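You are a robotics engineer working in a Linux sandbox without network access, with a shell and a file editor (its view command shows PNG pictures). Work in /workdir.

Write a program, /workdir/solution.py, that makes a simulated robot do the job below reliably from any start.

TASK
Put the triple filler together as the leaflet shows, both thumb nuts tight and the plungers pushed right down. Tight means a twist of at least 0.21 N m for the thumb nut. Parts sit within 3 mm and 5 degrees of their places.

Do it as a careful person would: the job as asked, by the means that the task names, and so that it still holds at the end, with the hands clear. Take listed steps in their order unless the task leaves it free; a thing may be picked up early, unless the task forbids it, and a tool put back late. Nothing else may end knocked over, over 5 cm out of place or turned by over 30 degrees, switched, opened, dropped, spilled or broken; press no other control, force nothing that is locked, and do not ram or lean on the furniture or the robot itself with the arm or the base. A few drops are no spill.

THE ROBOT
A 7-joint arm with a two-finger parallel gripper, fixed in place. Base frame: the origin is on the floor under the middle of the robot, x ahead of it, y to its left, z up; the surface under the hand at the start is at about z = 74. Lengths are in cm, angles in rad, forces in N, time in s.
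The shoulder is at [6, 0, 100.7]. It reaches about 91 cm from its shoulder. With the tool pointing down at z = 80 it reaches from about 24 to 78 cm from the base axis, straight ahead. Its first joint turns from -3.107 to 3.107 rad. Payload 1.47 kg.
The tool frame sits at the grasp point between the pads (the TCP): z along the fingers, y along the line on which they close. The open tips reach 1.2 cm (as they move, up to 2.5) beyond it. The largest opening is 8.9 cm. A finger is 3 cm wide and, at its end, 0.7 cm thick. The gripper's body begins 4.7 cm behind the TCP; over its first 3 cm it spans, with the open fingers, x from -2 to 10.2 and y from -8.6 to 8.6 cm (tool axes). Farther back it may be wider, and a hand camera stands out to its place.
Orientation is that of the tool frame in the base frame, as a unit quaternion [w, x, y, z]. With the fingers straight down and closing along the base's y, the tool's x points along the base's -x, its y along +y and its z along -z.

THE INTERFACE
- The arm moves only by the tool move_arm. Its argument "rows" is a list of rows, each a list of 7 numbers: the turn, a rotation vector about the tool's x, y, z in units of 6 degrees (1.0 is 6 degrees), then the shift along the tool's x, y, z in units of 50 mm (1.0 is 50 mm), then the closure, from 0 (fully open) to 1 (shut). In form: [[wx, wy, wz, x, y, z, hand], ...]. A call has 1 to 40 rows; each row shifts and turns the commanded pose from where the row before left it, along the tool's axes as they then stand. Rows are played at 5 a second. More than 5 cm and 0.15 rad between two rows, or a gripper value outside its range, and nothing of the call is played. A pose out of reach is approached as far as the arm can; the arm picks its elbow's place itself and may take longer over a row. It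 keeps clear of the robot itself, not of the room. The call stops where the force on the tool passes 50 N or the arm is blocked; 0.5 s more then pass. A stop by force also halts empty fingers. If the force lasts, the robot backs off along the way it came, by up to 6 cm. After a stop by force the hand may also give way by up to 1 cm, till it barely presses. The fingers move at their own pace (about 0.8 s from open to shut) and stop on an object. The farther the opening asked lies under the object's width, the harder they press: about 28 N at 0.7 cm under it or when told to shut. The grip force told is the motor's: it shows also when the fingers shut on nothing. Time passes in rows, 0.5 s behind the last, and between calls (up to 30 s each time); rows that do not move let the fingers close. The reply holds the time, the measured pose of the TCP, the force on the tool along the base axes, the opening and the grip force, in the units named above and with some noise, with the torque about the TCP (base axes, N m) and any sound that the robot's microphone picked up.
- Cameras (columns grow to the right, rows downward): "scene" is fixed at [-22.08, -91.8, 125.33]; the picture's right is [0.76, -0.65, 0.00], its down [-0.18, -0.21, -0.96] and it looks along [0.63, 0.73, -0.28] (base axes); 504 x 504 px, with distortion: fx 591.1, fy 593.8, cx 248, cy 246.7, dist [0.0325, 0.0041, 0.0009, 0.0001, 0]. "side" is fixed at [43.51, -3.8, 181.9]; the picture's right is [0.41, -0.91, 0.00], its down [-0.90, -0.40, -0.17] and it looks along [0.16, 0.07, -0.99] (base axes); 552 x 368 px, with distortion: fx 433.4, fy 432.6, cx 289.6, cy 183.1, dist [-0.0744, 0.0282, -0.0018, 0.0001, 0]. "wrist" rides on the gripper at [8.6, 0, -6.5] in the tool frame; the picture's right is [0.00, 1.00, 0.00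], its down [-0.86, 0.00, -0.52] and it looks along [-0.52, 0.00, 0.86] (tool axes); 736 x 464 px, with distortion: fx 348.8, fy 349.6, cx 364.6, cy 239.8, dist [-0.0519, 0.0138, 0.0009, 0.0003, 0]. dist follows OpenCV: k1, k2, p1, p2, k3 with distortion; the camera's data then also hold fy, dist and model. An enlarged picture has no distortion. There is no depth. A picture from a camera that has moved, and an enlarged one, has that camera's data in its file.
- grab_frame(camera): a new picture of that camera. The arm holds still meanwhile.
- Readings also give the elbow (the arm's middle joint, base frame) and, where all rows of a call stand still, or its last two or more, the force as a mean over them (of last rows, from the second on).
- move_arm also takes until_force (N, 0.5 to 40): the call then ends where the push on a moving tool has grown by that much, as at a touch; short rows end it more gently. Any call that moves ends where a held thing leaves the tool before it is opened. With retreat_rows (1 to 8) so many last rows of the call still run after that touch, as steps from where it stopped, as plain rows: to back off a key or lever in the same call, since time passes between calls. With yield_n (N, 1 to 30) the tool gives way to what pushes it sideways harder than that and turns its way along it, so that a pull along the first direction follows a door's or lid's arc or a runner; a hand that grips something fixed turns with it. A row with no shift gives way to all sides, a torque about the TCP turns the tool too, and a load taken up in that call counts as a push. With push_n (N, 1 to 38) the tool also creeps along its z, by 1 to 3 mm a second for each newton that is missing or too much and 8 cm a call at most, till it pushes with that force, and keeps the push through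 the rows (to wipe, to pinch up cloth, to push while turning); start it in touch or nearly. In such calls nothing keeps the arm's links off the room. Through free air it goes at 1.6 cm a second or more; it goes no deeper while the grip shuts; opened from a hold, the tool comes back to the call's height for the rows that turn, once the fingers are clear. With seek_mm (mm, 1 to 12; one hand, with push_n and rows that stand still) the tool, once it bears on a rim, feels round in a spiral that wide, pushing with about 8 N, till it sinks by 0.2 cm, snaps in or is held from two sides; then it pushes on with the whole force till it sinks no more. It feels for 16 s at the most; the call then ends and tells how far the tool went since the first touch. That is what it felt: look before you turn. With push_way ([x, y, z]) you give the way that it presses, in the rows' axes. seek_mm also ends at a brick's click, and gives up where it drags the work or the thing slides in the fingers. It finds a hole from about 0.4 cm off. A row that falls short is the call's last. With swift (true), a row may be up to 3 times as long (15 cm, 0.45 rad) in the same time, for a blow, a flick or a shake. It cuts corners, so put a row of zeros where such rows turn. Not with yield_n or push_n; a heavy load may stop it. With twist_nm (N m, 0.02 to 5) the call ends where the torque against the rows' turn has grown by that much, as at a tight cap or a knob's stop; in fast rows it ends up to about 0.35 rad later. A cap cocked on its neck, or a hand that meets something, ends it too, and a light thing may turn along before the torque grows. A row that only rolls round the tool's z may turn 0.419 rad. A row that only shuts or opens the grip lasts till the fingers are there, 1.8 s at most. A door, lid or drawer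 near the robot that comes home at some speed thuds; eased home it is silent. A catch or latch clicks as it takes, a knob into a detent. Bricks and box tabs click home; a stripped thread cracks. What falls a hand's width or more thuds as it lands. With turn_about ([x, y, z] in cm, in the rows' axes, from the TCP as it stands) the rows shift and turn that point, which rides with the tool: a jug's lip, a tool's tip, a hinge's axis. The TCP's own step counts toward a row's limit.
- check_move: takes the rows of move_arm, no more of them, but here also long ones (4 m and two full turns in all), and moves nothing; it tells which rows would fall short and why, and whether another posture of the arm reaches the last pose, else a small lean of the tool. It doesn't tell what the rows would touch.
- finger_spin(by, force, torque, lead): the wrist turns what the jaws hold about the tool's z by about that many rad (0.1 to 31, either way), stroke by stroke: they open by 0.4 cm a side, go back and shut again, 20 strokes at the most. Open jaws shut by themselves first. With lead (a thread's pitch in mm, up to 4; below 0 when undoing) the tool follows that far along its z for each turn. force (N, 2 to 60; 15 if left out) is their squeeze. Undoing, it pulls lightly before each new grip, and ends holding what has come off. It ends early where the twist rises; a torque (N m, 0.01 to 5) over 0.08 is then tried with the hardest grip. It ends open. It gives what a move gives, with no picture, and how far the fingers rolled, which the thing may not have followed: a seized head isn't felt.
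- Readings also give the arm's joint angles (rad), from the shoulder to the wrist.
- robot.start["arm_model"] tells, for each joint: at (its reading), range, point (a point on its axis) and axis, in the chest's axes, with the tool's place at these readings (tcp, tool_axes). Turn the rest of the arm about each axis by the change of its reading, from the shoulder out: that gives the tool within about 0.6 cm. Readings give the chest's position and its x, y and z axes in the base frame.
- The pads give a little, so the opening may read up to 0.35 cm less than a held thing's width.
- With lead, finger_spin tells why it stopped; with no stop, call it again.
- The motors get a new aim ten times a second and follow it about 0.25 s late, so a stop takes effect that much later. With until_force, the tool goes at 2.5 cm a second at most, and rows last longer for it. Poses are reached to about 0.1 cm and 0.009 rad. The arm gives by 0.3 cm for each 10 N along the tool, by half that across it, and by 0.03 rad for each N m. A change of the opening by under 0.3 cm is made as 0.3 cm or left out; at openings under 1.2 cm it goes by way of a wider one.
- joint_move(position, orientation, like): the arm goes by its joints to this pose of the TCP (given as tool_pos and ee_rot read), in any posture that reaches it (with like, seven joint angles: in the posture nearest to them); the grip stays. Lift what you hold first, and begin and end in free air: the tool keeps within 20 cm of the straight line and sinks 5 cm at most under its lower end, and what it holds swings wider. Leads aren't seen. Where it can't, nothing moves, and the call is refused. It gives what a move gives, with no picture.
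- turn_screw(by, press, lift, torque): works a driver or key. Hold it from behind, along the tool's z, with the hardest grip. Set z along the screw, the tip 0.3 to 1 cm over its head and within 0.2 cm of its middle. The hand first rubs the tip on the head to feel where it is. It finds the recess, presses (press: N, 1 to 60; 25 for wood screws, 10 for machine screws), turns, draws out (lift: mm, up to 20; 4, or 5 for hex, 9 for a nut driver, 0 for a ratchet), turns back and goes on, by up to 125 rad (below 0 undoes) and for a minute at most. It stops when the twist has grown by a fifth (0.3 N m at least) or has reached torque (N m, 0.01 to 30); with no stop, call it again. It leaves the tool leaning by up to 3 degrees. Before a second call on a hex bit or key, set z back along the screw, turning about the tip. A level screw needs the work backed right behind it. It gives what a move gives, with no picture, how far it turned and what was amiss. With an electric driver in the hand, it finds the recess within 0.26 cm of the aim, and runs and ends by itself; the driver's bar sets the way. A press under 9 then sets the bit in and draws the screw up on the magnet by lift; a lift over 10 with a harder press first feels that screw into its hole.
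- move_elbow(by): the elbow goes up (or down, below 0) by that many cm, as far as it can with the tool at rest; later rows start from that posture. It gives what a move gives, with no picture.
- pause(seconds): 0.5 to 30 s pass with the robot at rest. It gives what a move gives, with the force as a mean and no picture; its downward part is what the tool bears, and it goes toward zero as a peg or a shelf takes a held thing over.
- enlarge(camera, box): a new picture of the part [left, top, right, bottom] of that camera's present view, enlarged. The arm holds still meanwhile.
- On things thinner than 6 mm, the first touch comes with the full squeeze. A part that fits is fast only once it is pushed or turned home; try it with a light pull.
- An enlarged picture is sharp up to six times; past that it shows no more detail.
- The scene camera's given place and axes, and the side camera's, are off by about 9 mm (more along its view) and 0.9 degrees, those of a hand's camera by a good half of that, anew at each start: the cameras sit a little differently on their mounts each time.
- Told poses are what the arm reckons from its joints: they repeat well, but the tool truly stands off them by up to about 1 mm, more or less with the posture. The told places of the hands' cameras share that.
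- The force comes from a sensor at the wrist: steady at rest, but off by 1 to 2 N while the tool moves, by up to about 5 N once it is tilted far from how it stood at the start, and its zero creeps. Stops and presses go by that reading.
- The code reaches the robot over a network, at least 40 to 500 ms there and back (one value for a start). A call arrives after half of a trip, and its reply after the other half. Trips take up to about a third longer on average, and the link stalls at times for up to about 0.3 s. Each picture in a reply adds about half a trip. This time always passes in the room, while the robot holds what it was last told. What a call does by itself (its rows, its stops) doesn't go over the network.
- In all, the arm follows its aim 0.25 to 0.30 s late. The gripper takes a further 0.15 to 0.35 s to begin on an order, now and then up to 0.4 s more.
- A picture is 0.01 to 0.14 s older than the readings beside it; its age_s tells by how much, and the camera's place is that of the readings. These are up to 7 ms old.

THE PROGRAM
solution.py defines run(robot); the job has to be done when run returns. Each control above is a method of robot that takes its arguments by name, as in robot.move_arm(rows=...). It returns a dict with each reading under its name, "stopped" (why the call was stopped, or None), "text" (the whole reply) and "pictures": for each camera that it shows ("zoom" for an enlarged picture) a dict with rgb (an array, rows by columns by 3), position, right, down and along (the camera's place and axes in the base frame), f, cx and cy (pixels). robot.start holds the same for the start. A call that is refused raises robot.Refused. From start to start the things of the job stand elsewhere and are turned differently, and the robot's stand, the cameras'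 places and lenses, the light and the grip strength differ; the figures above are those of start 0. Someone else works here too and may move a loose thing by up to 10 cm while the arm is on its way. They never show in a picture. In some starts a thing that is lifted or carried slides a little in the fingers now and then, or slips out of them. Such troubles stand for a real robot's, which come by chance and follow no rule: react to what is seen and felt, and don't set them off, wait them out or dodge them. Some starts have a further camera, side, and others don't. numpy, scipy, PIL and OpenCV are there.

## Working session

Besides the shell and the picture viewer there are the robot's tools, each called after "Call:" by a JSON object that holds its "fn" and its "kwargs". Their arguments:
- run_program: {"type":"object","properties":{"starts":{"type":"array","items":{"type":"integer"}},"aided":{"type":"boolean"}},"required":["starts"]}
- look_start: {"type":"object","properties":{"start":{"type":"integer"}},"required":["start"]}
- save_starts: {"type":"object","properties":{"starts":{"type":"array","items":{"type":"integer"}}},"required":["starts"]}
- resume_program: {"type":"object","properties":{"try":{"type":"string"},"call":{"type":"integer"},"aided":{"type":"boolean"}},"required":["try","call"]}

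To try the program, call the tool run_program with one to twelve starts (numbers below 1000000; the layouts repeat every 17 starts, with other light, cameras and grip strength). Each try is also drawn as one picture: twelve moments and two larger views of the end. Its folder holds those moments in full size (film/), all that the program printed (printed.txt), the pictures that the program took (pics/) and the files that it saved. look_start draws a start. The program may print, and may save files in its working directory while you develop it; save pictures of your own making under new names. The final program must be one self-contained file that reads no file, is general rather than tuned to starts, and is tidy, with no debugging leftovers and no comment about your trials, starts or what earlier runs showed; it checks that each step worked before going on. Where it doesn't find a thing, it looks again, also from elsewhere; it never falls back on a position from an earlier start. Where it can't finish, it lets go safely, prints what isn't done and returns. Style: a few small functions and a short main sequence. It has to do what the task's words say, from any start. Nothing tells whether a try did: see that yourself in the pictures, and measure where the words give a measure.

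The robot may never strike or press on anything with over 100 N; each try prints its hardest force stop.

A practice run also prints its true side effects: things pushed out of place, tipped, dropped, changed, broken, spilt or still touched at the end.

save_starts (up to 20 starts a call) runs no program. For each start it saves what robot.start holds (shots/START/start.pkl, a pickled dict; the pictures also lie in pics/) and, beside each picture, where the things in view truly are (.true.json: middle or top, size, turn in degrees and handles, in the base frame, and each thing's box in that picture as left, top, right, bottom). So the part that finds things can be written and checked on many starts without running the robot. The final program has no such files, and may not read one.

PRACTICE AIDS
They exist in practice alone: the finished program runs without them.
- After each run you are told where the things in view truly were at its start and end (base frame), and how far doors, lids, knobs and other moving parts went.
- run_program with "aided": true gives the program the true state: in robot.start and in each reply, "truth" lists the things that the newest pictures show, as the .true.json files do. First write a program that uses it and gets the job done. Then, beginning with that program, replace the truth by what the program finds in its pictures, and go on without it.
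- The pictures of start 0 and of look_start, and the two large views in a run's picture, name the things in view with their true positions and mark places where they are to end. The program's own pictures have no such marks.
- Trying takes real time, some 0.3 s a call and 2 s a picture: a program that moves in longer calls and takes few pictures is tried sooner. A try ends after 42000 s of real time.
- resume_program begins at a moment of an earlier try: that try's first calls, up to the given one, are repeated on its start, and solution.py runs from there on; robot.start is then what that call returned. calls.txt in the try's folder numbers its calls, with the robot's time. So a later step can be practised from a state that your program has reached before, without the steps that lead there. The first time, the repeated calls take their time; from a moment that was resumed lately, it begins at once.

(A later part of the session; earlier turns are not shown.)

```bash
cd /workdir && cat src/e_plan.py src/b_arm.py
```

```text
# ---------------------------------------------------------------- planning

HOVER = 1.2                     # a part or the fingertips wait this far over what they go down on
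CRUISE = 21.0                   # the height over the table at which the empty hand travels


def lift_needed(pose, boxes, obstacles, gap):
    """How far boxes in the pose's frame must rise till they, and all above them, are clear of the obstacle points."""
    needed = 0.0
    for box in np.add(boxes, [[-gap], [gap]]):
        corners = apply(pose, grid(*box.T))
        obstacles_near = obstacles[(obstacles > corners.min(axis=0)).all(axis=1)]
        local = apply(inv(pose), obstacles_near[(obstacles_near < corners.max(axis=0))[:, :2].all(axis=1)])
        crossings = (local - box[:, None]) / (pose[2, :3] + 1e-9)
        enter, leave = crossings.min(axis=0).max(axis=1), crossings.max(axis=0).min(axis=1)
        needed = max(needed, leave[enter < leave].max(initial=0))
    return needed


def hand_lift(pose, width, obstacles, gap):
    half = hand_boxes(width)
    near = obstacles[(obstacles[:, 2] > pose[2, 3] - 9 - gap) & (norm(obstacles[:, :2] - pose[:2, 3], axis=1) < 30)]
    return lift_needed(pose, [*half, *np.sort(half[:4] * (1, -1, 1), axis=1)], near, gap)


def part_lift(part, obstacles, gap):
    box = [part.kind.surface.min(axis=0), part.kind.surface.max(axis=0)]
    return max(lift_needed(part.pose, [box], obstacles, gap), TABLE + gap - part.surface[:, 2].min())


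def headroom(pose, width):
    """The height of the hand's lowest point over the table."""
    slope = np.array([pose[2, 0], -abs(pose[2, 1]), pose[2, 2]])
    return (hand_boxes(width) * slope).min(axis=1).sum(axis=1).min() + pose[2, 3] - TABLE


def route(start, goal, width, obstacles, held):
    """Poses up to the one over the goal. A held part goes no higher than it must, the empty hand goes high."""
    gap, floor = (1.2, start[2, 3]) if held else (2.5, max(TABLE + CRUISE, goal[2, 3]))
    poses = [drawn_in(shift(z=floor - pose[2, 3]) @ pose) for pose in [start, *between(start, goal, gap)]]
    lifts = np.array([max(hand_lift(pose, width, obstacles, gap), gap - headroom(pose, width)) for pose in poses])
    if held:
        lifts = np.maximum(lifts, [part_lift(held.moved(pose), obstacles, gap) for pose in poses])
    lifts[-1] = max(lifts[-1], goal[2, 3] - floor)
    lifts = np.minimum(np.maximum.accumulate(lifts), np.maximum.accumulate(lifts[::-1])[::-1])
    way = [start]
    for pair, lift in zip(zip(poses, poses[1:]), np.maximum(lifts[1:], lifts[:-1])):
        way += [pose for pose in map(drawn_in, shift(z=lift) @ pair) if not np.allclose(pose, way[-1])]
    return way


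def awkwardness(tool):
    terms = to_terms(tool)
    return (norm(terms[3:5]) / 35) ** 2 + (terms[5] / 120) ** 2 + (terms[5] / 145) ** 8


def hindrance(arm, tool, hold, obstacles):
    """What the surroundings and the arm's reach add to the cost of working at a pose; infinite if they forbid it."""
    spare = LONGEST_STRETCH - max(stretch(tool), stretch(shift(z=5) @ tool))
    widths = (hold.width, hold.opening)
    if spare < 0 or min(headroom(tool, width) for width in widths) < 0.12:
        return np.inf
    gaps = list(takewhile(lambda gap: not any(hand_lift(tool, width, obstacles, gap) for width in widths), (.12, .3, .7, 1.6)))
    joints = arm.posture(tool) if gaps else None
    if joints is None or any(min(point[2] - TABLE, norm(obstacles - point, axis=1).min()) < 8 for point in arm.forearm(joints)):
        return np.inf
    return 0.5 / gaps[-1] - 0.3 + max(0, 1.5 - spare)


def cheapest(options, weigh):
    """The least of weigh(option) -> (cost, result), for (lowest possible cost, option) pairs."""
    best = (np.inf, None)
    for bound, option in sorted(options, key=lambda pair: pair[0]):
        if bound > best[0] - 0.3:
            break
        best = min(best, weigh(bound, option), key=lambda pair: pair[0])
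    return best


@dataclass(eq=False)
class Hold:
    pose: np.ndarray            # the tool in the part's frame
    width: float
    opening: float
    cost: float = 0.0
    is_firm: bool = True        # the part keeps its pose as the pads close on it

    def options(self, placings):
        """The tool poses, coming from above, for (cost, pose) placings of the part: (cost, tool) pairs."""
        tools = [(cost, pose @ self.pose) for cost, pose in placings]
        return [(cost + awkwardness(tool) + 10 * tool[2, 1] ** 2, tool)
                for cost, tool in tools if tool[2, 2] < -0.46 and abs(tool[2, 1]) < 0.4]

    def best_tool(self, arm, placings, obstacles):
        return cheapest(self.options(placings), lambda cost, tool: (cost + hindrance(arm, tool, self, obstacles), tool))


def side_holds(kind):
    """The ways in which the pads can lie on two sides of a part without its meeting the rest of the hand."""
    width, pad_spots = kind.width, ((0, 1.0), (0, 0.75), (-0.85, 0.75), (0.85, 0.75))
    for (rank, (x, z)), lean, (across, depth) in product(enumerate(kind.grips), range(-170, 181, 10), pad_spots):
        pose = hand_at((x, 0, z), 0, lean) @ shift(across, 0, depth - fingertip(width))
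        cost = rank + abs(across) + 2 * (1 - depth)
        local = apply(inv(pose), kind.surface)
        if not any(((local > low - 0.3) & (local < high + 0.3)).all(axis=1).any() for low, high in hand_boxes(width)[4:]):
            yield Hold(pose, width, width + 1.5, cost)
            yield Hold(pose, width, width + 0.7, cost + 1.5)


def turned_all_ways(part):
    """The placings of a part that its symmetry makes the same: (0, pose) pairs."""
    pose = part.pose
    ends = [pose, pose @ shift(z=part.kind.height) @ turn(y=180)] if part.kind.reversible else [pose]
    if part.kind.is_round:
        ends = [end @ turn(z=heading_of(end[2, :2])) if 5 < part.lean < 175 else end for end in ends]
    return [(0, end @ turn(z=spin)) for end in ends if end[2, 2] > -0.3 or not part.kind.reversible
            for spin in range(0, 360, 15 if part.kind.is_round else 180)]


def rough_holds(part):
    """Holds across a part from any side as it lies, good enough to get it out of a corner."""
    pose = turned_all_ways(part)[0][1]
    for aslant, lean in product(range(0, 360, 15), (0, 20, 40, 60)):
        tool = hand_at(part.middle, part.heading + aslant, lean)
        sides = apply(inv(tool), part.surface)[:, 1]
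        width = np.ptp(sides)
        if width < WIDEST - 0.4:
            tool = tool @ shift(0.85 * (lean > 0), sides.min() + width / 2, 1.0 - fingertip(width))
            tool = shift(z=max(0, 0.2 - headroom(tool, width))) @ tool
            yield Hold(inv(pose) @ tool, width, min(width + 1.2, WIDEST), abs(wrap(4 * aslant)) / 60, is_firm=False)


def free_placings(part, leans, obstacles):
    """Ways to set a part down on a free spot, best upright or with its top toward the robot: (cost, pose) pairs."""
    spots = grid(range(38, 75, 3), range(-45, 46, 3))
    room = KDTree(obstacles[:, :2]).query(spots)[0] - part.kind.radius
    merits = np.minimum(room, 7) - 0.1 * norm(spots - part.middle[:2], axis=1) - ((norm(spots, axis=1) - 62) / 9) ** 2
    spot, placings = spots[np.where(room > 1, merits, -np.inf).argmax()], []
    for lean, away, spin, drop in product(leans, range(-180, 180, 30), (0, 180), (0, 0.4, 0.9)):
        pose = resting(part.kind, *spot, TABLE + drop, bearing(spot) + 180 + away, lean).pose @ turn(z=spin)
        placings.append((lean / 10 + 3 * drop + (lean % 180 > 0) * abs(away) / 60, pose))
    return placings


def plan_transfer(arm, part, holds, goals, obstacles):
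    """The best (hold, tool pose) for taking the part so that it can be brought to one of the goals, or None."""
    starts = turned_all_ways(part)

    def weigh(_, hold):
        putting, _ = hold.best_tool(arm, goals, obstacles)
        taking, tool = hold.best_tool(arm, starts, obstacles) if putting < np.inf else (np.inf, None)
        return hold.cost + taking + putting, (hold, tool)

    def least(hold, placings):
        return min((cost for cost, tool in hold.options(placings) if stretch(tool) < LONGEST_STRETCH), default=np.inf)

    bounds = [(hold.cost + least(hold, starts), hold) for hold in holds]
    bounds = [(bound + least(hold, goals), hold) for bound, hold in bounds if bound < np.inf]
    return cheapest([pair for pair in bounds if pair[0] < np.inf], weigh)[1]


# ---------------------------------------------------------------- the arm

WIDEST = 8.9
SHOULDER = np.array([6.0, 0.0, 100.7])
LONGEST_STRETCH = 64.7          # from the shoulder to the wrist, a little under a straight arm's
REACH = 88.5                    # from the shoulder's axis to the farthest spot on the table that the pads can hold


def fingertip(width):
    """How far the tips reach beyond the TCP; they swing forward as they close."""
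    return np.sqrt(5.5 ** 2 - (width / 2 - 0.9) ** 2) - 3.0


def hand_boxes(width):
    """The hand's half at y > 0 as (low, high) corners in tool axes; all but the fingers are padded."""
    y, tip = width / 2, fingertip(width)
    return np.array([
        [(-1.6, y, tip - 4.4), (1.6, y + 0.7, tip)],                    # pad
        [(-0.8, y, tip - 4.4), (0.8, y + 1.4, tip - 1.1)],              # finger
        [(-1.6, y, -4.7), (1.6, y + 2.0, tip - 4.0)],                   # knuckle
        [(-1.1, y, -9.2), (1.1, min(y + 5.2, 8.9), tip - 4.6)],         # link
        [(-3.0, -5.6, -8.0), (3.0, 5.6, -4.4)],                         # palm
        [(-4.4, -5.6, -30.0), (4.4, 5.6, -8.0)],                        # body
        [(-6.0, -2.5, -12.8), (0.0, 2.5, -7.9)],                        # cable box
        [(0.0, -1.0, -13.6), (9.0, 1.0, -8.6)],                         # camera stalk
        [(6.8, -1.9, -10.8), (11.5, 1.9, -6.0)]])                       # camera


def hand_at(place, heading, lean=0.0):
    """The hand with its camera toward heading, and its fingers leaning that way from straight down."""
    return shift(*place) @ turn(z=heading) @ turn(y=-lean) @ turn(x=180)


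def bearing(place):
    return heading_of(place[:2] - SHOULDER[:2])


def to_terms(pose):
    """A tool pose as place, lean (a level rotation vector) and twist away from the outward direction."""
    lean = unit(np.array([pose[1, 2], -pose[0, 2], 0])) * angle(pose[:3, 2], -UP)
    heading = heading_of((pose_of(turn=-lean) @ pose)[:3, 0])
    return np.array([*pose[:3, 3], *lean[:2], wrap(heading - bearing(pose[:3, 3]))])


def from_terms(terms):
    return pose_of(terms[:3], (*terms[3:5], 0)) @ hand_at((0, 0, 0), terms[5] + bearing(terms))


def between(start, end, step):
    """Poses after start up to end; the twist never passes the stop of the last joint."""
    a, b = to_terms(start), to_terms(end)
    swing = norm(b[3:5] - a[3:5]) + abs(b[5] - a[5]) + abs(bearing(b) - bearing(a))
    count = int(max(norm(b[:3] - a[:3]) / step, swing / 7)) + 1
    return [from_terms(terms) for terms in np.linspace(a, b, count + 1)[1:]]


def stretch(pose):
    """The distance from the shoulder to the wrist that a tool pose needs."""
    span = pose[:3, 3] - 24.7 * pose[:3, 2] - SHOULDER
    along = span @ pose[:3, 2]
    return np.hypot(along, norm(span - along * pose[:3, 2]) - 7.6)


def drawn_in(pose):
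    """The pose, shifted toward the robot as far as is needed to reach it."""
    for _ in range(30):
        if stretch(pose) > LONGEST_STRETCH:
            pose = shift(*unit((SHOULDER - pose[:3, 3])[:2])) @ pose
    return pose


class Arm:
    def __init__(self, robot):
        self.robot = robot
        self.model = {key: np.array(value, float) for key, value in robot.start['arm_model'].items()}
        self.chest = shift(*robot.start['chest position'])
        self.closure = 0.0
        self.read(robot.start)
        self.aim = self.pose        # the commanded pose, from which rows go on

    def read(self, reply):
        self.pose, self.width = shift(*reply['tool_pos']), reply['gripper_width']
        self.pose[:3, :3] = Rotation.from_quat(np.roll(reply['ee_rot'], -1)).as_matrix()

    def call(self, control, **arguments):
        try:
            reply = getattr(self.robot, control)(**arguments)
        except self.robot.Refused as refusal:
            raise Setback(f'{control} was refused: {refusal}')
        if 'tool_pos' in reply:
            self.read(reply)
        return reply

    def linkage(self, joints):
        """The tool pose, and a point and the direction of each joint's axis."""
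        chain, points, axes = self.chest, [], []
        for point, axis, by in zip(self.model['point'], self.model['axis'], joints - self.model['at']):
            points.append(apply(chain, point))
            axes.append(chain[:3, :3] @ axis)
            link = pose_of(turn=np.degrees(by) * axis)
            link[:3, 3] = point - link[:3, :3] @ point
            chain = chain @ link
        tool = shift(*self.model['tcp'])
        tool[:3, :3] = self.model['tool_axes'].T
        return chain @ tool, np.array(points), np.array(axes)

    def posture(self, pose):
        """Joint angles for a tool pose with the elbow up, or None."""
        terms = to_terms(pose)
        joints = np.array([np.radians(bearing(terms)), 0.4, 0, 1.7, 0, 0.9, -np.radians(terms[5])])
        for _ in range(40):
            tool, points, axes = self.linkage(joints)
            error = np.r_[(pose - tool)[:3, 3] / 30, np.radians(turn_of(pose @ inv(tool)))]
            if norm(error) < 0.005:
                return joints
            jacobian = np.c_[np.cross(axes, tool[:3, 3] - points) / 30, axes].T * [1, 1, 0.3, 1, 1, 1, 1]
            step = jacobian.T @ np.linalg.solve(jacobian @ jacobian.T + 0.002 * np.eye(6), error)
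            joints = joints + step * [1, 1, 0.3, 1, 1, 1, 1] / max(1, 2 * norm(step))
            joints = np.clip(joints, self.model['range'][:, 0] + 0.15, self.model['range'][:, 1] - 0.15)
        return None

    def forearm(self, joints):
        """Points along the forearm from the wrist back."""
        _, points, axes = self.linkage(joints)
        return points[4] - np.outer([0, 7, 14], axes[4])

    def play(self, poses, **limits):
        """Runs through the poses and tells whether a touch stopped it."""
        for first in range(0, len(poses), 40):
            part = poses[first:first + 40]
            steps = [inv(a) @ b for a, b in zip([self.aim, *part], part)]
            rows = [np.r_[turn_of(step) / 6, step[:3, 3] / 5, self.closure].tolist() for step in steps]
            stopped = self.call('move_arm', rows=rows, **limits)['stopped']
            self.settle(part[-1])
            if stopped and 'as was asked' not in stopped:
                raise Setback(stopped.split(';')[0])
            if stopped:
                return True
        return False

    def settle(self, wanted):
        """Reckons the commanded pose anew from where the tool was sent and where it is."""
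        miss = inv(wanted) @ self.pose
        share = 1.0 if norm(miss[:3, 3]) > 0.25 or norm(turn_of(miss)) > 1 else 0.4
        self.aim = wanted @ pose_of(share * miss[:3, 3], share * turn_of(miss))

    def off(self, pose):
        return norm((self.pose - pose)[:3, 3])

    def go(self, *poses, within=0.4, **limits):
        """Moves through free air by way of the poses, and makes up for a miss at the last."""
        if self.play([pose for a, b in zip([self.aim, *poses], poses) for pose in between(a, b, 3.0)], **limits):
            raise Setback('the hand touched something on its way')
        for _ in range(3):
            if within < self.off(poses[-1]) < 3:
                self.play(between(self.aim, poses[-1], 1.0))
        if self.off(poses[-1]) > max(within, 0.4):
            raise Setback('the arm fell short of a pose')

    def lower(self, by, force):
        """Goes straight down till it meets the force, and tells how far it stayed short."""
        end = self.pose[2, 3] - by
        self.play(between(self.aim, shift(z=end - self.aim[2, 3]) @ self.aim, 0.4), until_force=force)
        return self.pose[2, 3] - end

    def lift(self, by, **limits):
        return self.play(between(self.aim, shift(z=by) @ self.aim, 0.6), **limits)

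    def press(self, force, **options):
        """Pushes straight down with a force."""
        way = (-UP @ self.pose[:3, :3]).tolist()
        self.call('move_arm', rows=[[0.0] * 6 + [self.closure]] * 8, push_n=force, push_way=way, **options)
        self.aim = self.pose

    def jump(self, pose):
        """Goes to a pose high over the table by the joints, which also brings the elbow back up."""
        joints = self.posture(pose)
        if joints is None:
            raise Setback('a place to look from is out of reach')
        orientation = np.roll(Rotation.from_matrix(pose[:3, :3]).as_quat(), 1)
        self.call('joint_move', position=pose[:3, 3].tolist(), orientation=orientation.tolist(), like=joints.tolist())
        self.settle(pose)

    def jaws(self, width):
        self.closure = float(np.clip(1 - width / WIDEST, 0, 1))
        self.call('move_arm', rows=[[0.0] * 6 + [self.closure]])

    def spin(self, **arguments):
        """Turns what is between the fingers stroke by stroke, and returns the robot's account of it."""
        text = self.call('finger_spin', **arguments)['text']
        self.aim, self.closure = self.pose, 1 - self.width / WIDEST
        return text
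```

```bash
cd /workdir && cat src/a_shapes.py src/d_scene.py
```

```text
"""Assembles the triple filler: nozzles, barrels, clamp plate, thumb nuts, plungers.

Things are found by matching the outlines of their shapes to pictures of the wrist camera.
Lengths are in cm, angles in degrees (joints in rad), and poses are 4 x 4 matrices.
"""
import re
from contextlib import suppress
from copy import copy
from dataclasses import dataclass, replace
from functools import cached_property, lru_cache, partial
from itertools import product, takewhile

import cv2
import numpy as np
from numpy.linalg import inv, norm
from scipy.spatial import KDTree
from scipy.spatial.transform import Rotation

UP = np.array([0.0, 0.0, 1.0])
TABLE = 74.0


class Setback(Exception):
    """A step went wrong and may be tried again."""


# ---------------------------------------------------------------- poses

def pose_of(place=(0, 0, 0), turn=(0, 0, 0)):
    pose = np.eye(4)
    pose[:3, :3] = cv2.Rodrigues(np.radians(np.asarray(turn, float)))[0]
    pose[:3, 3] = place
    return pose


def shift(x=0.0, y=0.0, z=0.0):
    return pose_of(place=(x, y, z))


def turn(x=0.0, y=0.0, z=0.0):
    return pose_of(turn=(x, y, z))


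def turn_of(pose):
    return Rotation.from_matrix(pose[:3, :3]).as_rotvec(degrees=True)


def apply(pose, points):
    return np.asarray(points) @ pose[:3, :3].T + pose[:3, 3]


def unit(vectors):
    return vectors / (norm(vectors, axis=-1, keepdims=True) + 1e-9)


def angle(a, b):
    return np.degrees(np.arccos(np.clip(a @ b, -1, 1)))


def wrap(degrees):
    return (degrees + 180) % 360 - 180


def heading_of(vector):
    return np.degrees(np.arctan2(vector[1], vector[0]))


def spaced(start, end, gap):
    return np.linspace(start, end, int(np.ceil(norm(np.subtract(end, start)) / gap)) + 1)


def grid(*ranges):
    return np.stack(np.meshgrid(*ranges), axis=-1).reshape(-1, len(ranges))


# ---------------------------------------------------------------- shapes

def circle(radius, gap):
    """Outward and tangent directions round a level circle, about gap apart."""
    a = np.linspace(0, 2 * np.pi, max(10, int(2 * np.pi * radius / gap)), endpoint=False)
    return np.c_[np.cos(a), np.sin(a), 0 * a], np.c_[-np.sin(a), np.cos(a), 0 * a]


def straight(start, end, gap):
    """A straight edge. Edges are rows of point, tangent, and 1 for a thin dark line or else 0."""
    points = spaced(start, end, gap)
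    points = (points[1:] + points[:-1]) / 2
    return np.c_[points, np.tile([*unit(np.subtract(end, start)), 0], (len(points), 1))]


class Piece:
    """A simple solid, set off from the origin of the thing that it is part of."""
    offset, clear = np.zeros(3), False

    def at(self, x, z=0.0):
        piece = copy(self)
        piece.offset = self.offset + (x, 0, z)
        return piece


class Round(Piece):
    """A turned piece; its profile of (radius, height) runs anticlockwise round the material."""

    def __init__(self, profile, rings=(), clear=False):
        profile, self.rings, self.clear = np.array(profile, float), rings, clear
        self.sides = list(zip(profile, np.roll(profile, -1, axis=0)))
        self.normals = unit(np.array([(b[1] - a[1], a[0] - b[0]) for a, b in self.sides]))
        section = cv2.fillPoly(np.zeros((800, 110), np.uint8), [np.int32(profile * 50 + (0, 5))], 1)
        self.section = cv2.erode(section, np.ones((5, 5))) > 0

    def contains(self, points):
        column = np.minimum(np.hypot(points[..., 0], points[..., 1]) * 50, 109).astype(int)
        row = np.clip(points[..., 2] * 50 + 5, 0, 799).astype(int)
        return self.section[row, column]

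    def surface(self, gap):
        return np.vstack([r * circle(r, gap)[0] + z * UP for a, b in self.sides for r, z in spaced(a, b, gap)[1:]])

    def edges(self, eye, gap):
        found = [*self.rims(eye, gap), *self.flanks(eye, gap)]
        for r, z in self.rings:
            outward, tangent = circle(r, gap)
            found.append(np.c_[r * outward + z * UP, tangent, np.ones(len(tangent))])
        return np.vstack(found)

    def rims(self, eye, gap):
        """Sharp outer corners all round, and blunt ones where they form the outline."""
        for ((r, z), _), before, after in zip(self.sides, np.roll(self.normals, 1, axis=0), self.normals):
            if r > 0 and before[0] * after[1] > before[1] * after[0]:
                outward, tangent = circle(r, gap)
                sight = np.c_[outward @ eye - r, np.full(len(outward), eye[2] - z)]
                shows = ((sight @ before) * (sight @ after) < 0) | (before @ after < 0.5)
                yield np.c_[r * outward + z * UP, tangent, np.zeros(len(tangent))][shows]

    def flanks(self, eye, gap):
        """The lines along which the view grazes the sides."""
        for (a, b), normal in zip(self.sides, self.normals):
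            if normal[0] > 0.5 and b[1] - a[1] > 0.25:
                cosine = (a[0] - normal[1] / normal[0] * (eye[2] - a[1])) / (norm(eye[:2]) + 1e-6)
                for side in (-1, 1) if abs(cosine) < 1 else ():
                    bearing = np.arctan2(eye[1], eye[0]) + side * np.arccos(cosine)
                    outward = np.array([np.cos(bearing), np.sin(bearing), 0])
                    seen_gap = gap * norm(eye) / norm(eye[:2])
                    yield straight(a[0] * outward + a[1] * UP, b[0] * outward + b[1] * UP, seen_gap)


class Block(Piece):
    """A box with upright holes of (x, y, radius)."""

    def __init__(self, length, width, height, holes=()):
        self.low, self.high = np.array([[-length / 2, -width / 2, 0], [length / 2, width / 2, height]])
        self.holes = holes

    def undrilled(self, points):
        solid = np.ones(points.shape[:-1], bool)
        for x, y, radius in self.holes:
            solid &= np.hypot(points[..., 0] - x, points[..., 1] - y) > radius + 0.04
        return solid

    def contains(self, points):
        within = ((points > self.low + 0.04) & (points < self.high - 0.04)).all(axis=-1)
        within[within] = self.undrilled(points[within])
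        return within

    def surface(self, gap):
        points = grid(*(spaced(a, b, gap) for a, b in zip(self.low, self.high)))
        return points[((points == self.low) | (points == self.high)).any(axis=1) & self.undrilled(points)]

    def top(self, gap):
        return grid(*(spaced(a, b, gap) for a, b in zip(self.low[:2], self.high)), self.high[2:])

    def edges(self, eye, gap):
        corners = grid(*zip(self.low, self.high))
        found = [straight(corners[i], corners[i | bit], gap) for i in range(8) for bit in (1, 2, 4) if not i & bit]
        for (x, y, radius), z in product(self.holes, (0, self.high[2])):
            outward, tangent = circle(radius, gap / 2)
            found.append(np.c_[radius * outward + (x, y, z), tangent, np.zeros(len(tangent))])
        return np.vstack(found)


@dataclass(eq=False)
class Kind:
    """A kind of thing. Its origin is the middle of its foot as it stands the right way up."""
    name: str
    pieces: list
    count: int = 1
    plain: float = 0.6          # the share of its outline that shows as edges in a picture
    rests: tuple = (0,)         # leans at which it can lie on a level top
    grips: tuple = ()           # (x, z) where the pads may hold it, the best first
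    reversible: bool = False    # both ends are alike

    @cached_property
    def is_round(self):
        return isinstance(self.pieces[0], Round)

    @cached_property
    def tolerance(self):
        """The step of a search for it."""
        return 0.3 if self.is_round else 0.7

    @cached_property
    def surface(self):
        return np.vstack([piece.surface(0.45) + piece.offset for piece in self.pieces])

    @cached_property
    def height(self):
        return self.surface[:, 2].max()

    @cached_property
    def width(self):
        return np.ptp(self.surface[:, 1])

    @cached_property
    def radius(self):
        return norm(self.surface - self.height / 2 * UP, axis=1).max()

    def contains(self, points):
        return np.any([piece.contains(points - piece.offset) for piece in self.pieces], axis=0)

    def hides(self, points, eye):
        """Which points (own frame) the material hides from the eye."""
        rays = unit(eye - points)
        nearest = ((self.height / 2 * UP - points) * rays).sum(axis=1, keepdims=True)
        steps = np.maximum(nearest - self.radius, 0.15) + np.arange(0, min(2 * self.radius, 22), 0.25)
        samples = points[:, None] + rays[:, None] * np.minimum(steps, norm(eye - points, axis=1)[:, None])[..., None]
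        hidden = np.zeros(len(points), bool)
        for piece in self.pieces:
            if not piece.clear:
                hidden[~hidden] = piece.contains(samples[~hidden] - piece.offset).any(axis=1)
        return hidden

    @lru_cache(4096)
    def outline(self, eye=(20, 20, 40), coarse=False):
        """The edges that show from the eye, evenly spaced as seen, all in its own frame."""
        gap = np.sqrt(self.radius) / (3 if coarse else 9)
        edges = np.vstack([piece.edges(eye - piece.offset, gap) + [*piece.offset, 0, 0, 0, 0] for piece in self.pieces])
        seen_length = norm(np.cross(edges[:, 3:6], unit(edges[:, :3] - eye)), axis=1).cumsum()
        edges = edges[np.diff(seen_length // 1, prepend=0) > 0]
        return edges[~self.hides(edges[:, :3], eye)]


@dataclass(eq=False)
class Thing:
    kind: Kind
    pose: np.ndarray

    @property
    def middle(self):
        return apply(self.pose, self.kind.height / 2 * UP)

    @property
    def surface(self):
        return apply(self.pose, self.kind.surface)

    @property
    def lean(self):
        return angle(self.pose[:3, 2], UP)

    @property
    def foot(self):
        """The height of its origin over the table."""
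        return self.pose[2, 3] - TABLE

    @property
    def heading(self):
        return heading_of(self.pose[:3, 2 if self.kind.is_round else 0])

    def moved(self, by):
        return Thing(self.kind, by @ self.pose)

    def overlaps(self, other):
        distance = norm(self.middle - other.middle)
        if self.kind.is_round and other.kind.is_round and distance < 2.4:
            return True
        return (distance < self.kind.radius + other.kind.radius
                and other.kind.contains(apply(inv(other.pose), self.surface + 0.15 * UP)).mean() > 0.1)


def resting(kind, x, y, z, heading=0.0, lean=0.0):
    """A thing that lies on a level top at height z, with its middle over x, y."""
    pose = turn(z=heading) @ turn(y=lean) @ shift(z=-kind.height / 2)
    return Thing(kind, shift(x, y, z - (kind.surface @ pose[2, :3]).min() - pose[2, 3]) @ pose)


# ---------------------------------------------------------------- the filler and what stands round it

HOLES, POSTS = (-5.0, 0.0, 5.0), (-9.85, 9.85)
RACK_HOLES = grid((-6, 0, 6), (-3.4, 3.4), (0.6,))
POST = Round([(0, 1.2), (.85, 1.2), (.85, 5), (.7, 5), (.7, 11.8), (.4, 11.8), (.4, 13.6), (.34, 14.1), (0, 14.1)])

STAND = Kind('stand', [Block(24, 11, 1.2), Block(22.4, 5.2, .8, [(x, 0, 1.27) for x in HOLES]).at(0, 4.8),
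                       *map(POST.at, POSTS)], plain=0.5)
RACK = Kind('rack', [Block(18, 13, 3.4, [(x, y, 1.35) for x, y, _ in RACK_HOLES])], plain=0.48)
PLATE_REST = Kind('plate rest', [Block(14, 4, .4), *map(Block(1.2, 6, 1.6).at, (-7.5, 7.5))])
LEAFLET = Kind('leaflet', [Block(.35, 42, 30.5)], rests=(30,))
NOZZLE = Kind('nozzle', [Round([(.29, 0), (.4, 0), (1.2, 2.2), (1.2, 2.6), (1.8, 2.6), (1.8, 2.9), (1.35, 2.9),
                                (1.35, 3.8), (1.18, 4.1), (1.03, 4.1), (1.03, 2.2)])],
              count=3, rests=(0, 62, 117, 180), grips=((0, 2.75),))
BARREL = Kind('barrel', [Round([(1.4, 0), (1.8, 0), (1.8, 6), (1.4, 6)], [(1.81, z) for z in (1.5, 3, 4.5)], clear=True)],
              count=3, plain=0.42, rests=(0, 90), grips=((0, 3.6),), reversible=True)
PLATE = Kind('clamp plate', [Block(22.4, 4.4, .6, [(x, 0, 1.45) for x in HOLES] + [(x, 0, .47) for x in POSTS])],
             grips=((0, .1), (0, .9), (4, .9), (-4, .9)), reversible=True)
NUT = Kind('thumb nut', [Round([(.41, 0), (.8, 0), (.8, .4), (1.36, .4), (1.36, 1.5), (.41, 1.5)])],
           count=2, rests=(0, 90, 180), grips=((0, 1.35), (0, .9)))
PLUNGER = Kind('plunger', [Round([(0, 0), (1.15, 0), (1.35, .3), (1.35, 1.4), (.5, 1.4), (.5, 7), (1.15, 7), (1.3, 7.15),
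                                  (1.3, 8.2), (1.24, 8.34), (1.1, 8.4), (0, 8.4)])],
               count=3, rests=(0, 90, 180), grips=((0, 7.6), (0, .7)))
PARTS = (PLATE, PLUNGER, BARREL, NOZZLE, NUT)


@dataclass(frozen=True)
class Seat:
    """Where a part belongs along the stand. The heights are those of its foot."""
    kind: Kind
    x: float
    mouth: float        # where it begins to go in
    let_go: float       # where the hand lets go of it
    home: float
    slack: float = 0.3  # how far over its home it may stay till it is screwed or pushed down


NOZZLE_SEATS = [Seat(NOZZLE, x, 5.6, 4.6, 3.0) for x in HOLES]
BARREL_SEATS = [Seat(BARREL, x, 7.1, 5.9, 5.9) for x in HOLES]
PLATE_SEAT = Seat(PLATE, 0.0, 14.1, 11.9, 11.9)
NUT_SEATS = [Seat(NUT, x, 14.1, 13.2, 12.5, 1.1) for x in POSTS]
PLUNGER_SEATS = [Seat(PLUNGER, x, 12.5, 7.1, 7.1, 4.0) for x in HOLES]
SEATS = [*NOZZLE_SEATS, *BARREL_SEATS, PLATE_SEAT, *NUT_SEATS, *PLUNGER_SEATS]


# ---------------------------------------------------------------- finding things

SURE, LIKELY = 0.75, 0.55       # likeness: the share of an outline that edges bear out, over what is usual


def best_first(pairs):
    return sorted(pairs, key=lambda pair: -pair[0])


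def is_shown(thing, views):
    return np.any([view.shows(thing.surface) for view in views], axis=0).mean() > 0.6


def blue_end_up(plunger, views):
    """The plunger, turned end for end if that puts its cap where the pictures are bluer."""
    ends = apply(plunger.pose, np.outer((0.7, 7.7), UP))
    redness = sum((view.pick(view.smoothed(2), view.project(ends))[:, 1] for view in views if view.shows(ends).all()),
                  np.zeros(2))
    return plunger if redness[1] <= redness[0] else Thing(PLUNGER, plunger.pose @ shift(z=PLUNGER.height) @ turn(y=180))


def settled(thing, views, others):
    """The thing fitted as it rests on a level top, or askew if that fits clearly better: (likeness, thing)."""
    kind, others = thing.kind, [other for other in others if other is not thing]
    if kind is PLUNGER:
        thing = blue_end_up(thing, views)
    level, support = fit(thing, views, others, reaches=(.4, .25, .15, .08) if kind.is_round else (1, .6, .3, .15, .08))
    if kind.grips and support > 0.3 * kind.plain:
        askew, better = fit(level, views, others, LOOSE)
        if better > 1.15 * support and askew.surface[:, 2].min() > TABLE - 0.2:
            level, support = askew, better / 1.15
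    return support / kind.plain, level


def tumbled(thing, views, others):
    """The best match among tilted copies of a thing, for one that is propped on another: (likeness, thing)."""
    half = np.ptp(thing.kind.surface, axis=0) / 2
    tilts = grid(range(-3, 4), range(-3, 4), [0]) * 35 / [norm(half[1:]), norm(half[::2]), 1]
    around = grid(spaced(-1.2, 1.2, 0.3), spaced(-1.2, 1.2, 0.3), spaced(-1, 2, 0.3))
    copies = [Thing(thing.kind, thing.pose @ pose_of(half[2] * UP, tilt) @ shift(z=-half[2])) for tilt in tilts]
    ranked = best_first(best_offset(tilted, views, around, 0.3) for tilted in copies)
    return best_first(settled(tilted, views, others) for _, tilted in ranked[:4])[0]


def candidates(kind, views, spots, others, leans=(0,), headings=()):
    """Things of the kind that may lie on the spots beside the others: (likeness, thing), the best first."""
    picked = []
    for agreement, thing in scan(kind, views, spots, kind.tolerance, leans, headings):
        if len(picked) < (10 if kind.is_round else 5) and agreement > 0.12 and not any(map(thing.overlaps, others)):
            if sum(norm(thing.middle - other.middle) < 2 for other in picked) < min(len(leans), 3):
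                picked.append(thing)
    return best_first(settled(thing, views, others) for thing in picked)


def table_spots(kind, things=(), near=24):
    """Spots on the table that the things leave bare."""
    spots = grid(spaced(near, 104, kind.tolerance), spaced(-58, 58, kind.tolerance), [TABLE])
    for thing in things:
        spots = spots[KDTree(thing.surface[:, :2]).query(spots[:, :2], distance_upper_bound=0.6)[0] > 0.6]
    return spots


def top_spots(kind, things):
    """Spots on the flat tops of the things."""
    return np.vstack([apply(thing.pose, piece.top(kind.tolerance) + piece.offset) for thing in things if thing.lean < 2
                      for piece in thing.kind.pieces if isinstance(piece, Block)])


def as_held(part, tool, views):
    """The part where it is in the fingers, in which it may have slid or swung: (likeness, part)."""
    _, support = fit(part, views, freedom=(.03, .03, .03, .3, .3, .3), reaches=(.1, .08))
    pads = tool @ shift(z=1.4)
    slides = grid(spaced(-1.8, 1.8, 0.12), [0], spaced(-1.2, 2.4, 0.12)) @ tool[:3, :3].T
    swung = [part.moved(pads @ turn(y=by) @ inv(pads)) for by in spaced(-36, 36, 15 / part.kind.radius)]
    ranked = best_first(best_offset(each, views, slides, 0.12) for each in swung)
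    slid, better = max((fit(each, views, (), (1, .1, 1, 1, 10, 1), tool) for _, each in [(0, part), *ranked[:8]]),
                       key=lambda pair: pair[1])
    return (better / part.kind.plain, slid) if better > 1.15 * support else (support / part.kind.plain, part)


class Scene:
    """What is known of the table: the stand, the heights of the parts seated on it, and the loose things."""

    def __init__(self, stand):
        self.stand, self.seated, self.fastened, self.loose = stand, {}, set(), []

    def part_at(self, seat, height):
        return Thing(seat.kind, self.stand.pose @ shift(seat.x, 0, height))

    def filler(self, but=None):
        return [self.stand, *(self.part_at(*pair) for pair in self.seated.items() if pair[0] is not but)]

    @property
    def things(self):
        return self.filler() + self.loose

    def obstacles(self, but=None):
        return np.vstack([thing.surface for thing in self.filler(but) + self.loose if thing is not but])

    def all_of(self, kind):
        return [thing for thing in self.loose if thing.kind is kind]

    def lacks(self, kind):
        return sum(thing.kind is kind for thing in self.things) < kind.count

    def find_stand(self, views, others=()):
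        """The stand fitted anew with the parts on it, searched for round its place if need be: (likeness, stand)."""
        pieces = [piece.at(seat.x, height) for seat, height in self.seated.items() for piece in seat.kind.pieces]
        whole = Thing(replace(STAND, pieces=STAND.pieces + pieces), self.stand.pose)
        found = [fit(whole, views, others, in_sight=0.3)[::-1]]
        if found[0][0] < 0.9 * STAND.plain:
            spots = whole.pose[:3, 3] + grid(spaced(-12, 12, 0.4), spaced(-12, 12, 0.4), [0])
            ranked = scan(whole.kind, views, spots, 0.4, headings=list(whole.heading + spaced(-45, 45, 3)), others=others)
            found += [fit(thing, views, others, reaches=(.8, .5, .3, .15, .08))[::-1] for _, thing in ranked[:4]]
        support, whole = best_first(found)[0]
        return support / STAND.plain, Thing(STAND, whole.pose)

    def check_seat(self, seat, views):
        """Notes whether a part sits in the seat, and how high, if the views show the place."""
        part, others = self.part_at(seat, seat.home), self.filler(but=seat)
        if not is_shown(part, views):
            return
        part = best_offset(part, views, np.outer(spaced(0, seat.slack, 0.1), UP), 0.15, others)[1]
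        part, support = fit(part, views, others, (.1, .1, .3, .5, .5, .5), reaches=(.25, .15, .1, .08))
        upright = part.lean < 5 and norm(part.middle - self.part_at(seat, part.foot).middle) < 0.3
        least = LIKELY if self.seated.pop(seat, None) else SURE
        if support > least * seat.kind.plain and upright and -0.4 < part.foot - seat.home < seat.slack:
            self.seated[seat] = part.foot if part.foot > seat.home + 0.3 else seat.home

    def check_open_seats(self, views):
        """Checks the seats that are ready for their parts and have no other part over them."""
        for index, seat in reversed(list(enumerate(SEATS))):
            stacked = [other for other in SEATS if other is not seat and (other.x == seat.x or PLATE in (other.kind, seat.kind))]
            if seat not in self.fastened and all((other in self.seated) == (SEATS.index(other) < index) for other in stacked):
                self.check_seat(seat, views)

    def admit(self, found, least, views):
        for likeness, thing in best_first(found):
            if likeness > least and self.lacks(thing.kind) and not any(map(thing.overlaps, self.things)):
                self.loose.append(thing)
                for view in views:
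                    view.strike_out(thing)

    def search_upright(self, kind, views, _):
        if kind is LEAFLET:
            return candidates(kind, views, table_spots(kind, near=76), (), kind.rests, range(-16, 17, 2))
        if kind is PLATE_REST:
            hidden = [resting(kind, *plate.middle[:2], TABLE, plate.heading) for plate in self.all_of(PLATE)
                      if abs(plate.middle[2] - TABLE - 1.9) < 0.2]
            if hidden:
                return [(1, hidden[0])]
        spots = table_spots(kind, self.things) + PLATE_REST.height * UP * (kind is PLATE)
        racked = [Thing(kind, rack.pose @ shift(*hole)) for rack in self.all_of(RACK) for hole in RACK_HOLES if kind is PLUNGER]
        return candidates(kind, views, spots, self.things) + [settled(thing, views, self.things) for thing in racked]

    def search_fallen(self, kind, views, _):
        return candidates(kind, views, table_spots(kind, self.things), self.things, kind.rests)

    def search_tops(self, kind, views, _):
        return candidates(kind, views, top_spots(kind, self.things), self.things, kind.rests)

    def search_propped(self, kind, views, found):
        vague = [thing for _, thing in best_first(found) if thing.kind is kind and not any(map(thing.overlaps, self.things))]
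        return [tumbled(thing, views, self.things) for thing in vague[:4]]

    def take_stock(self, views):
        """Checks that the loose things are where they were, and searches ever more widely for those that aren't."""
        found = [settled(thing, views, self.things) for thing in self.loose if is_shown(thing, views)]
        self.loose = [thing for thing in self.loose if not is_shown(thing, views)]
        for view, thing in product(views, self.things):
            view.strike_out(thing)
        self.admit(found, SURE, views)
        searches = [*product([self.search_upright], (RACK, LEAFLET, *PARTS, PLATE_REST)),
                    *product([self.search_fallen, self.search_tops, self.search_propped], PARTS)]
        for search, kind in searches:
            if self.lacks(kind):
                found += search(kind, views, found)
                self.admit(found, SURE, views)
        self.admit(found, LIKELY, views)
        self.found = found
```

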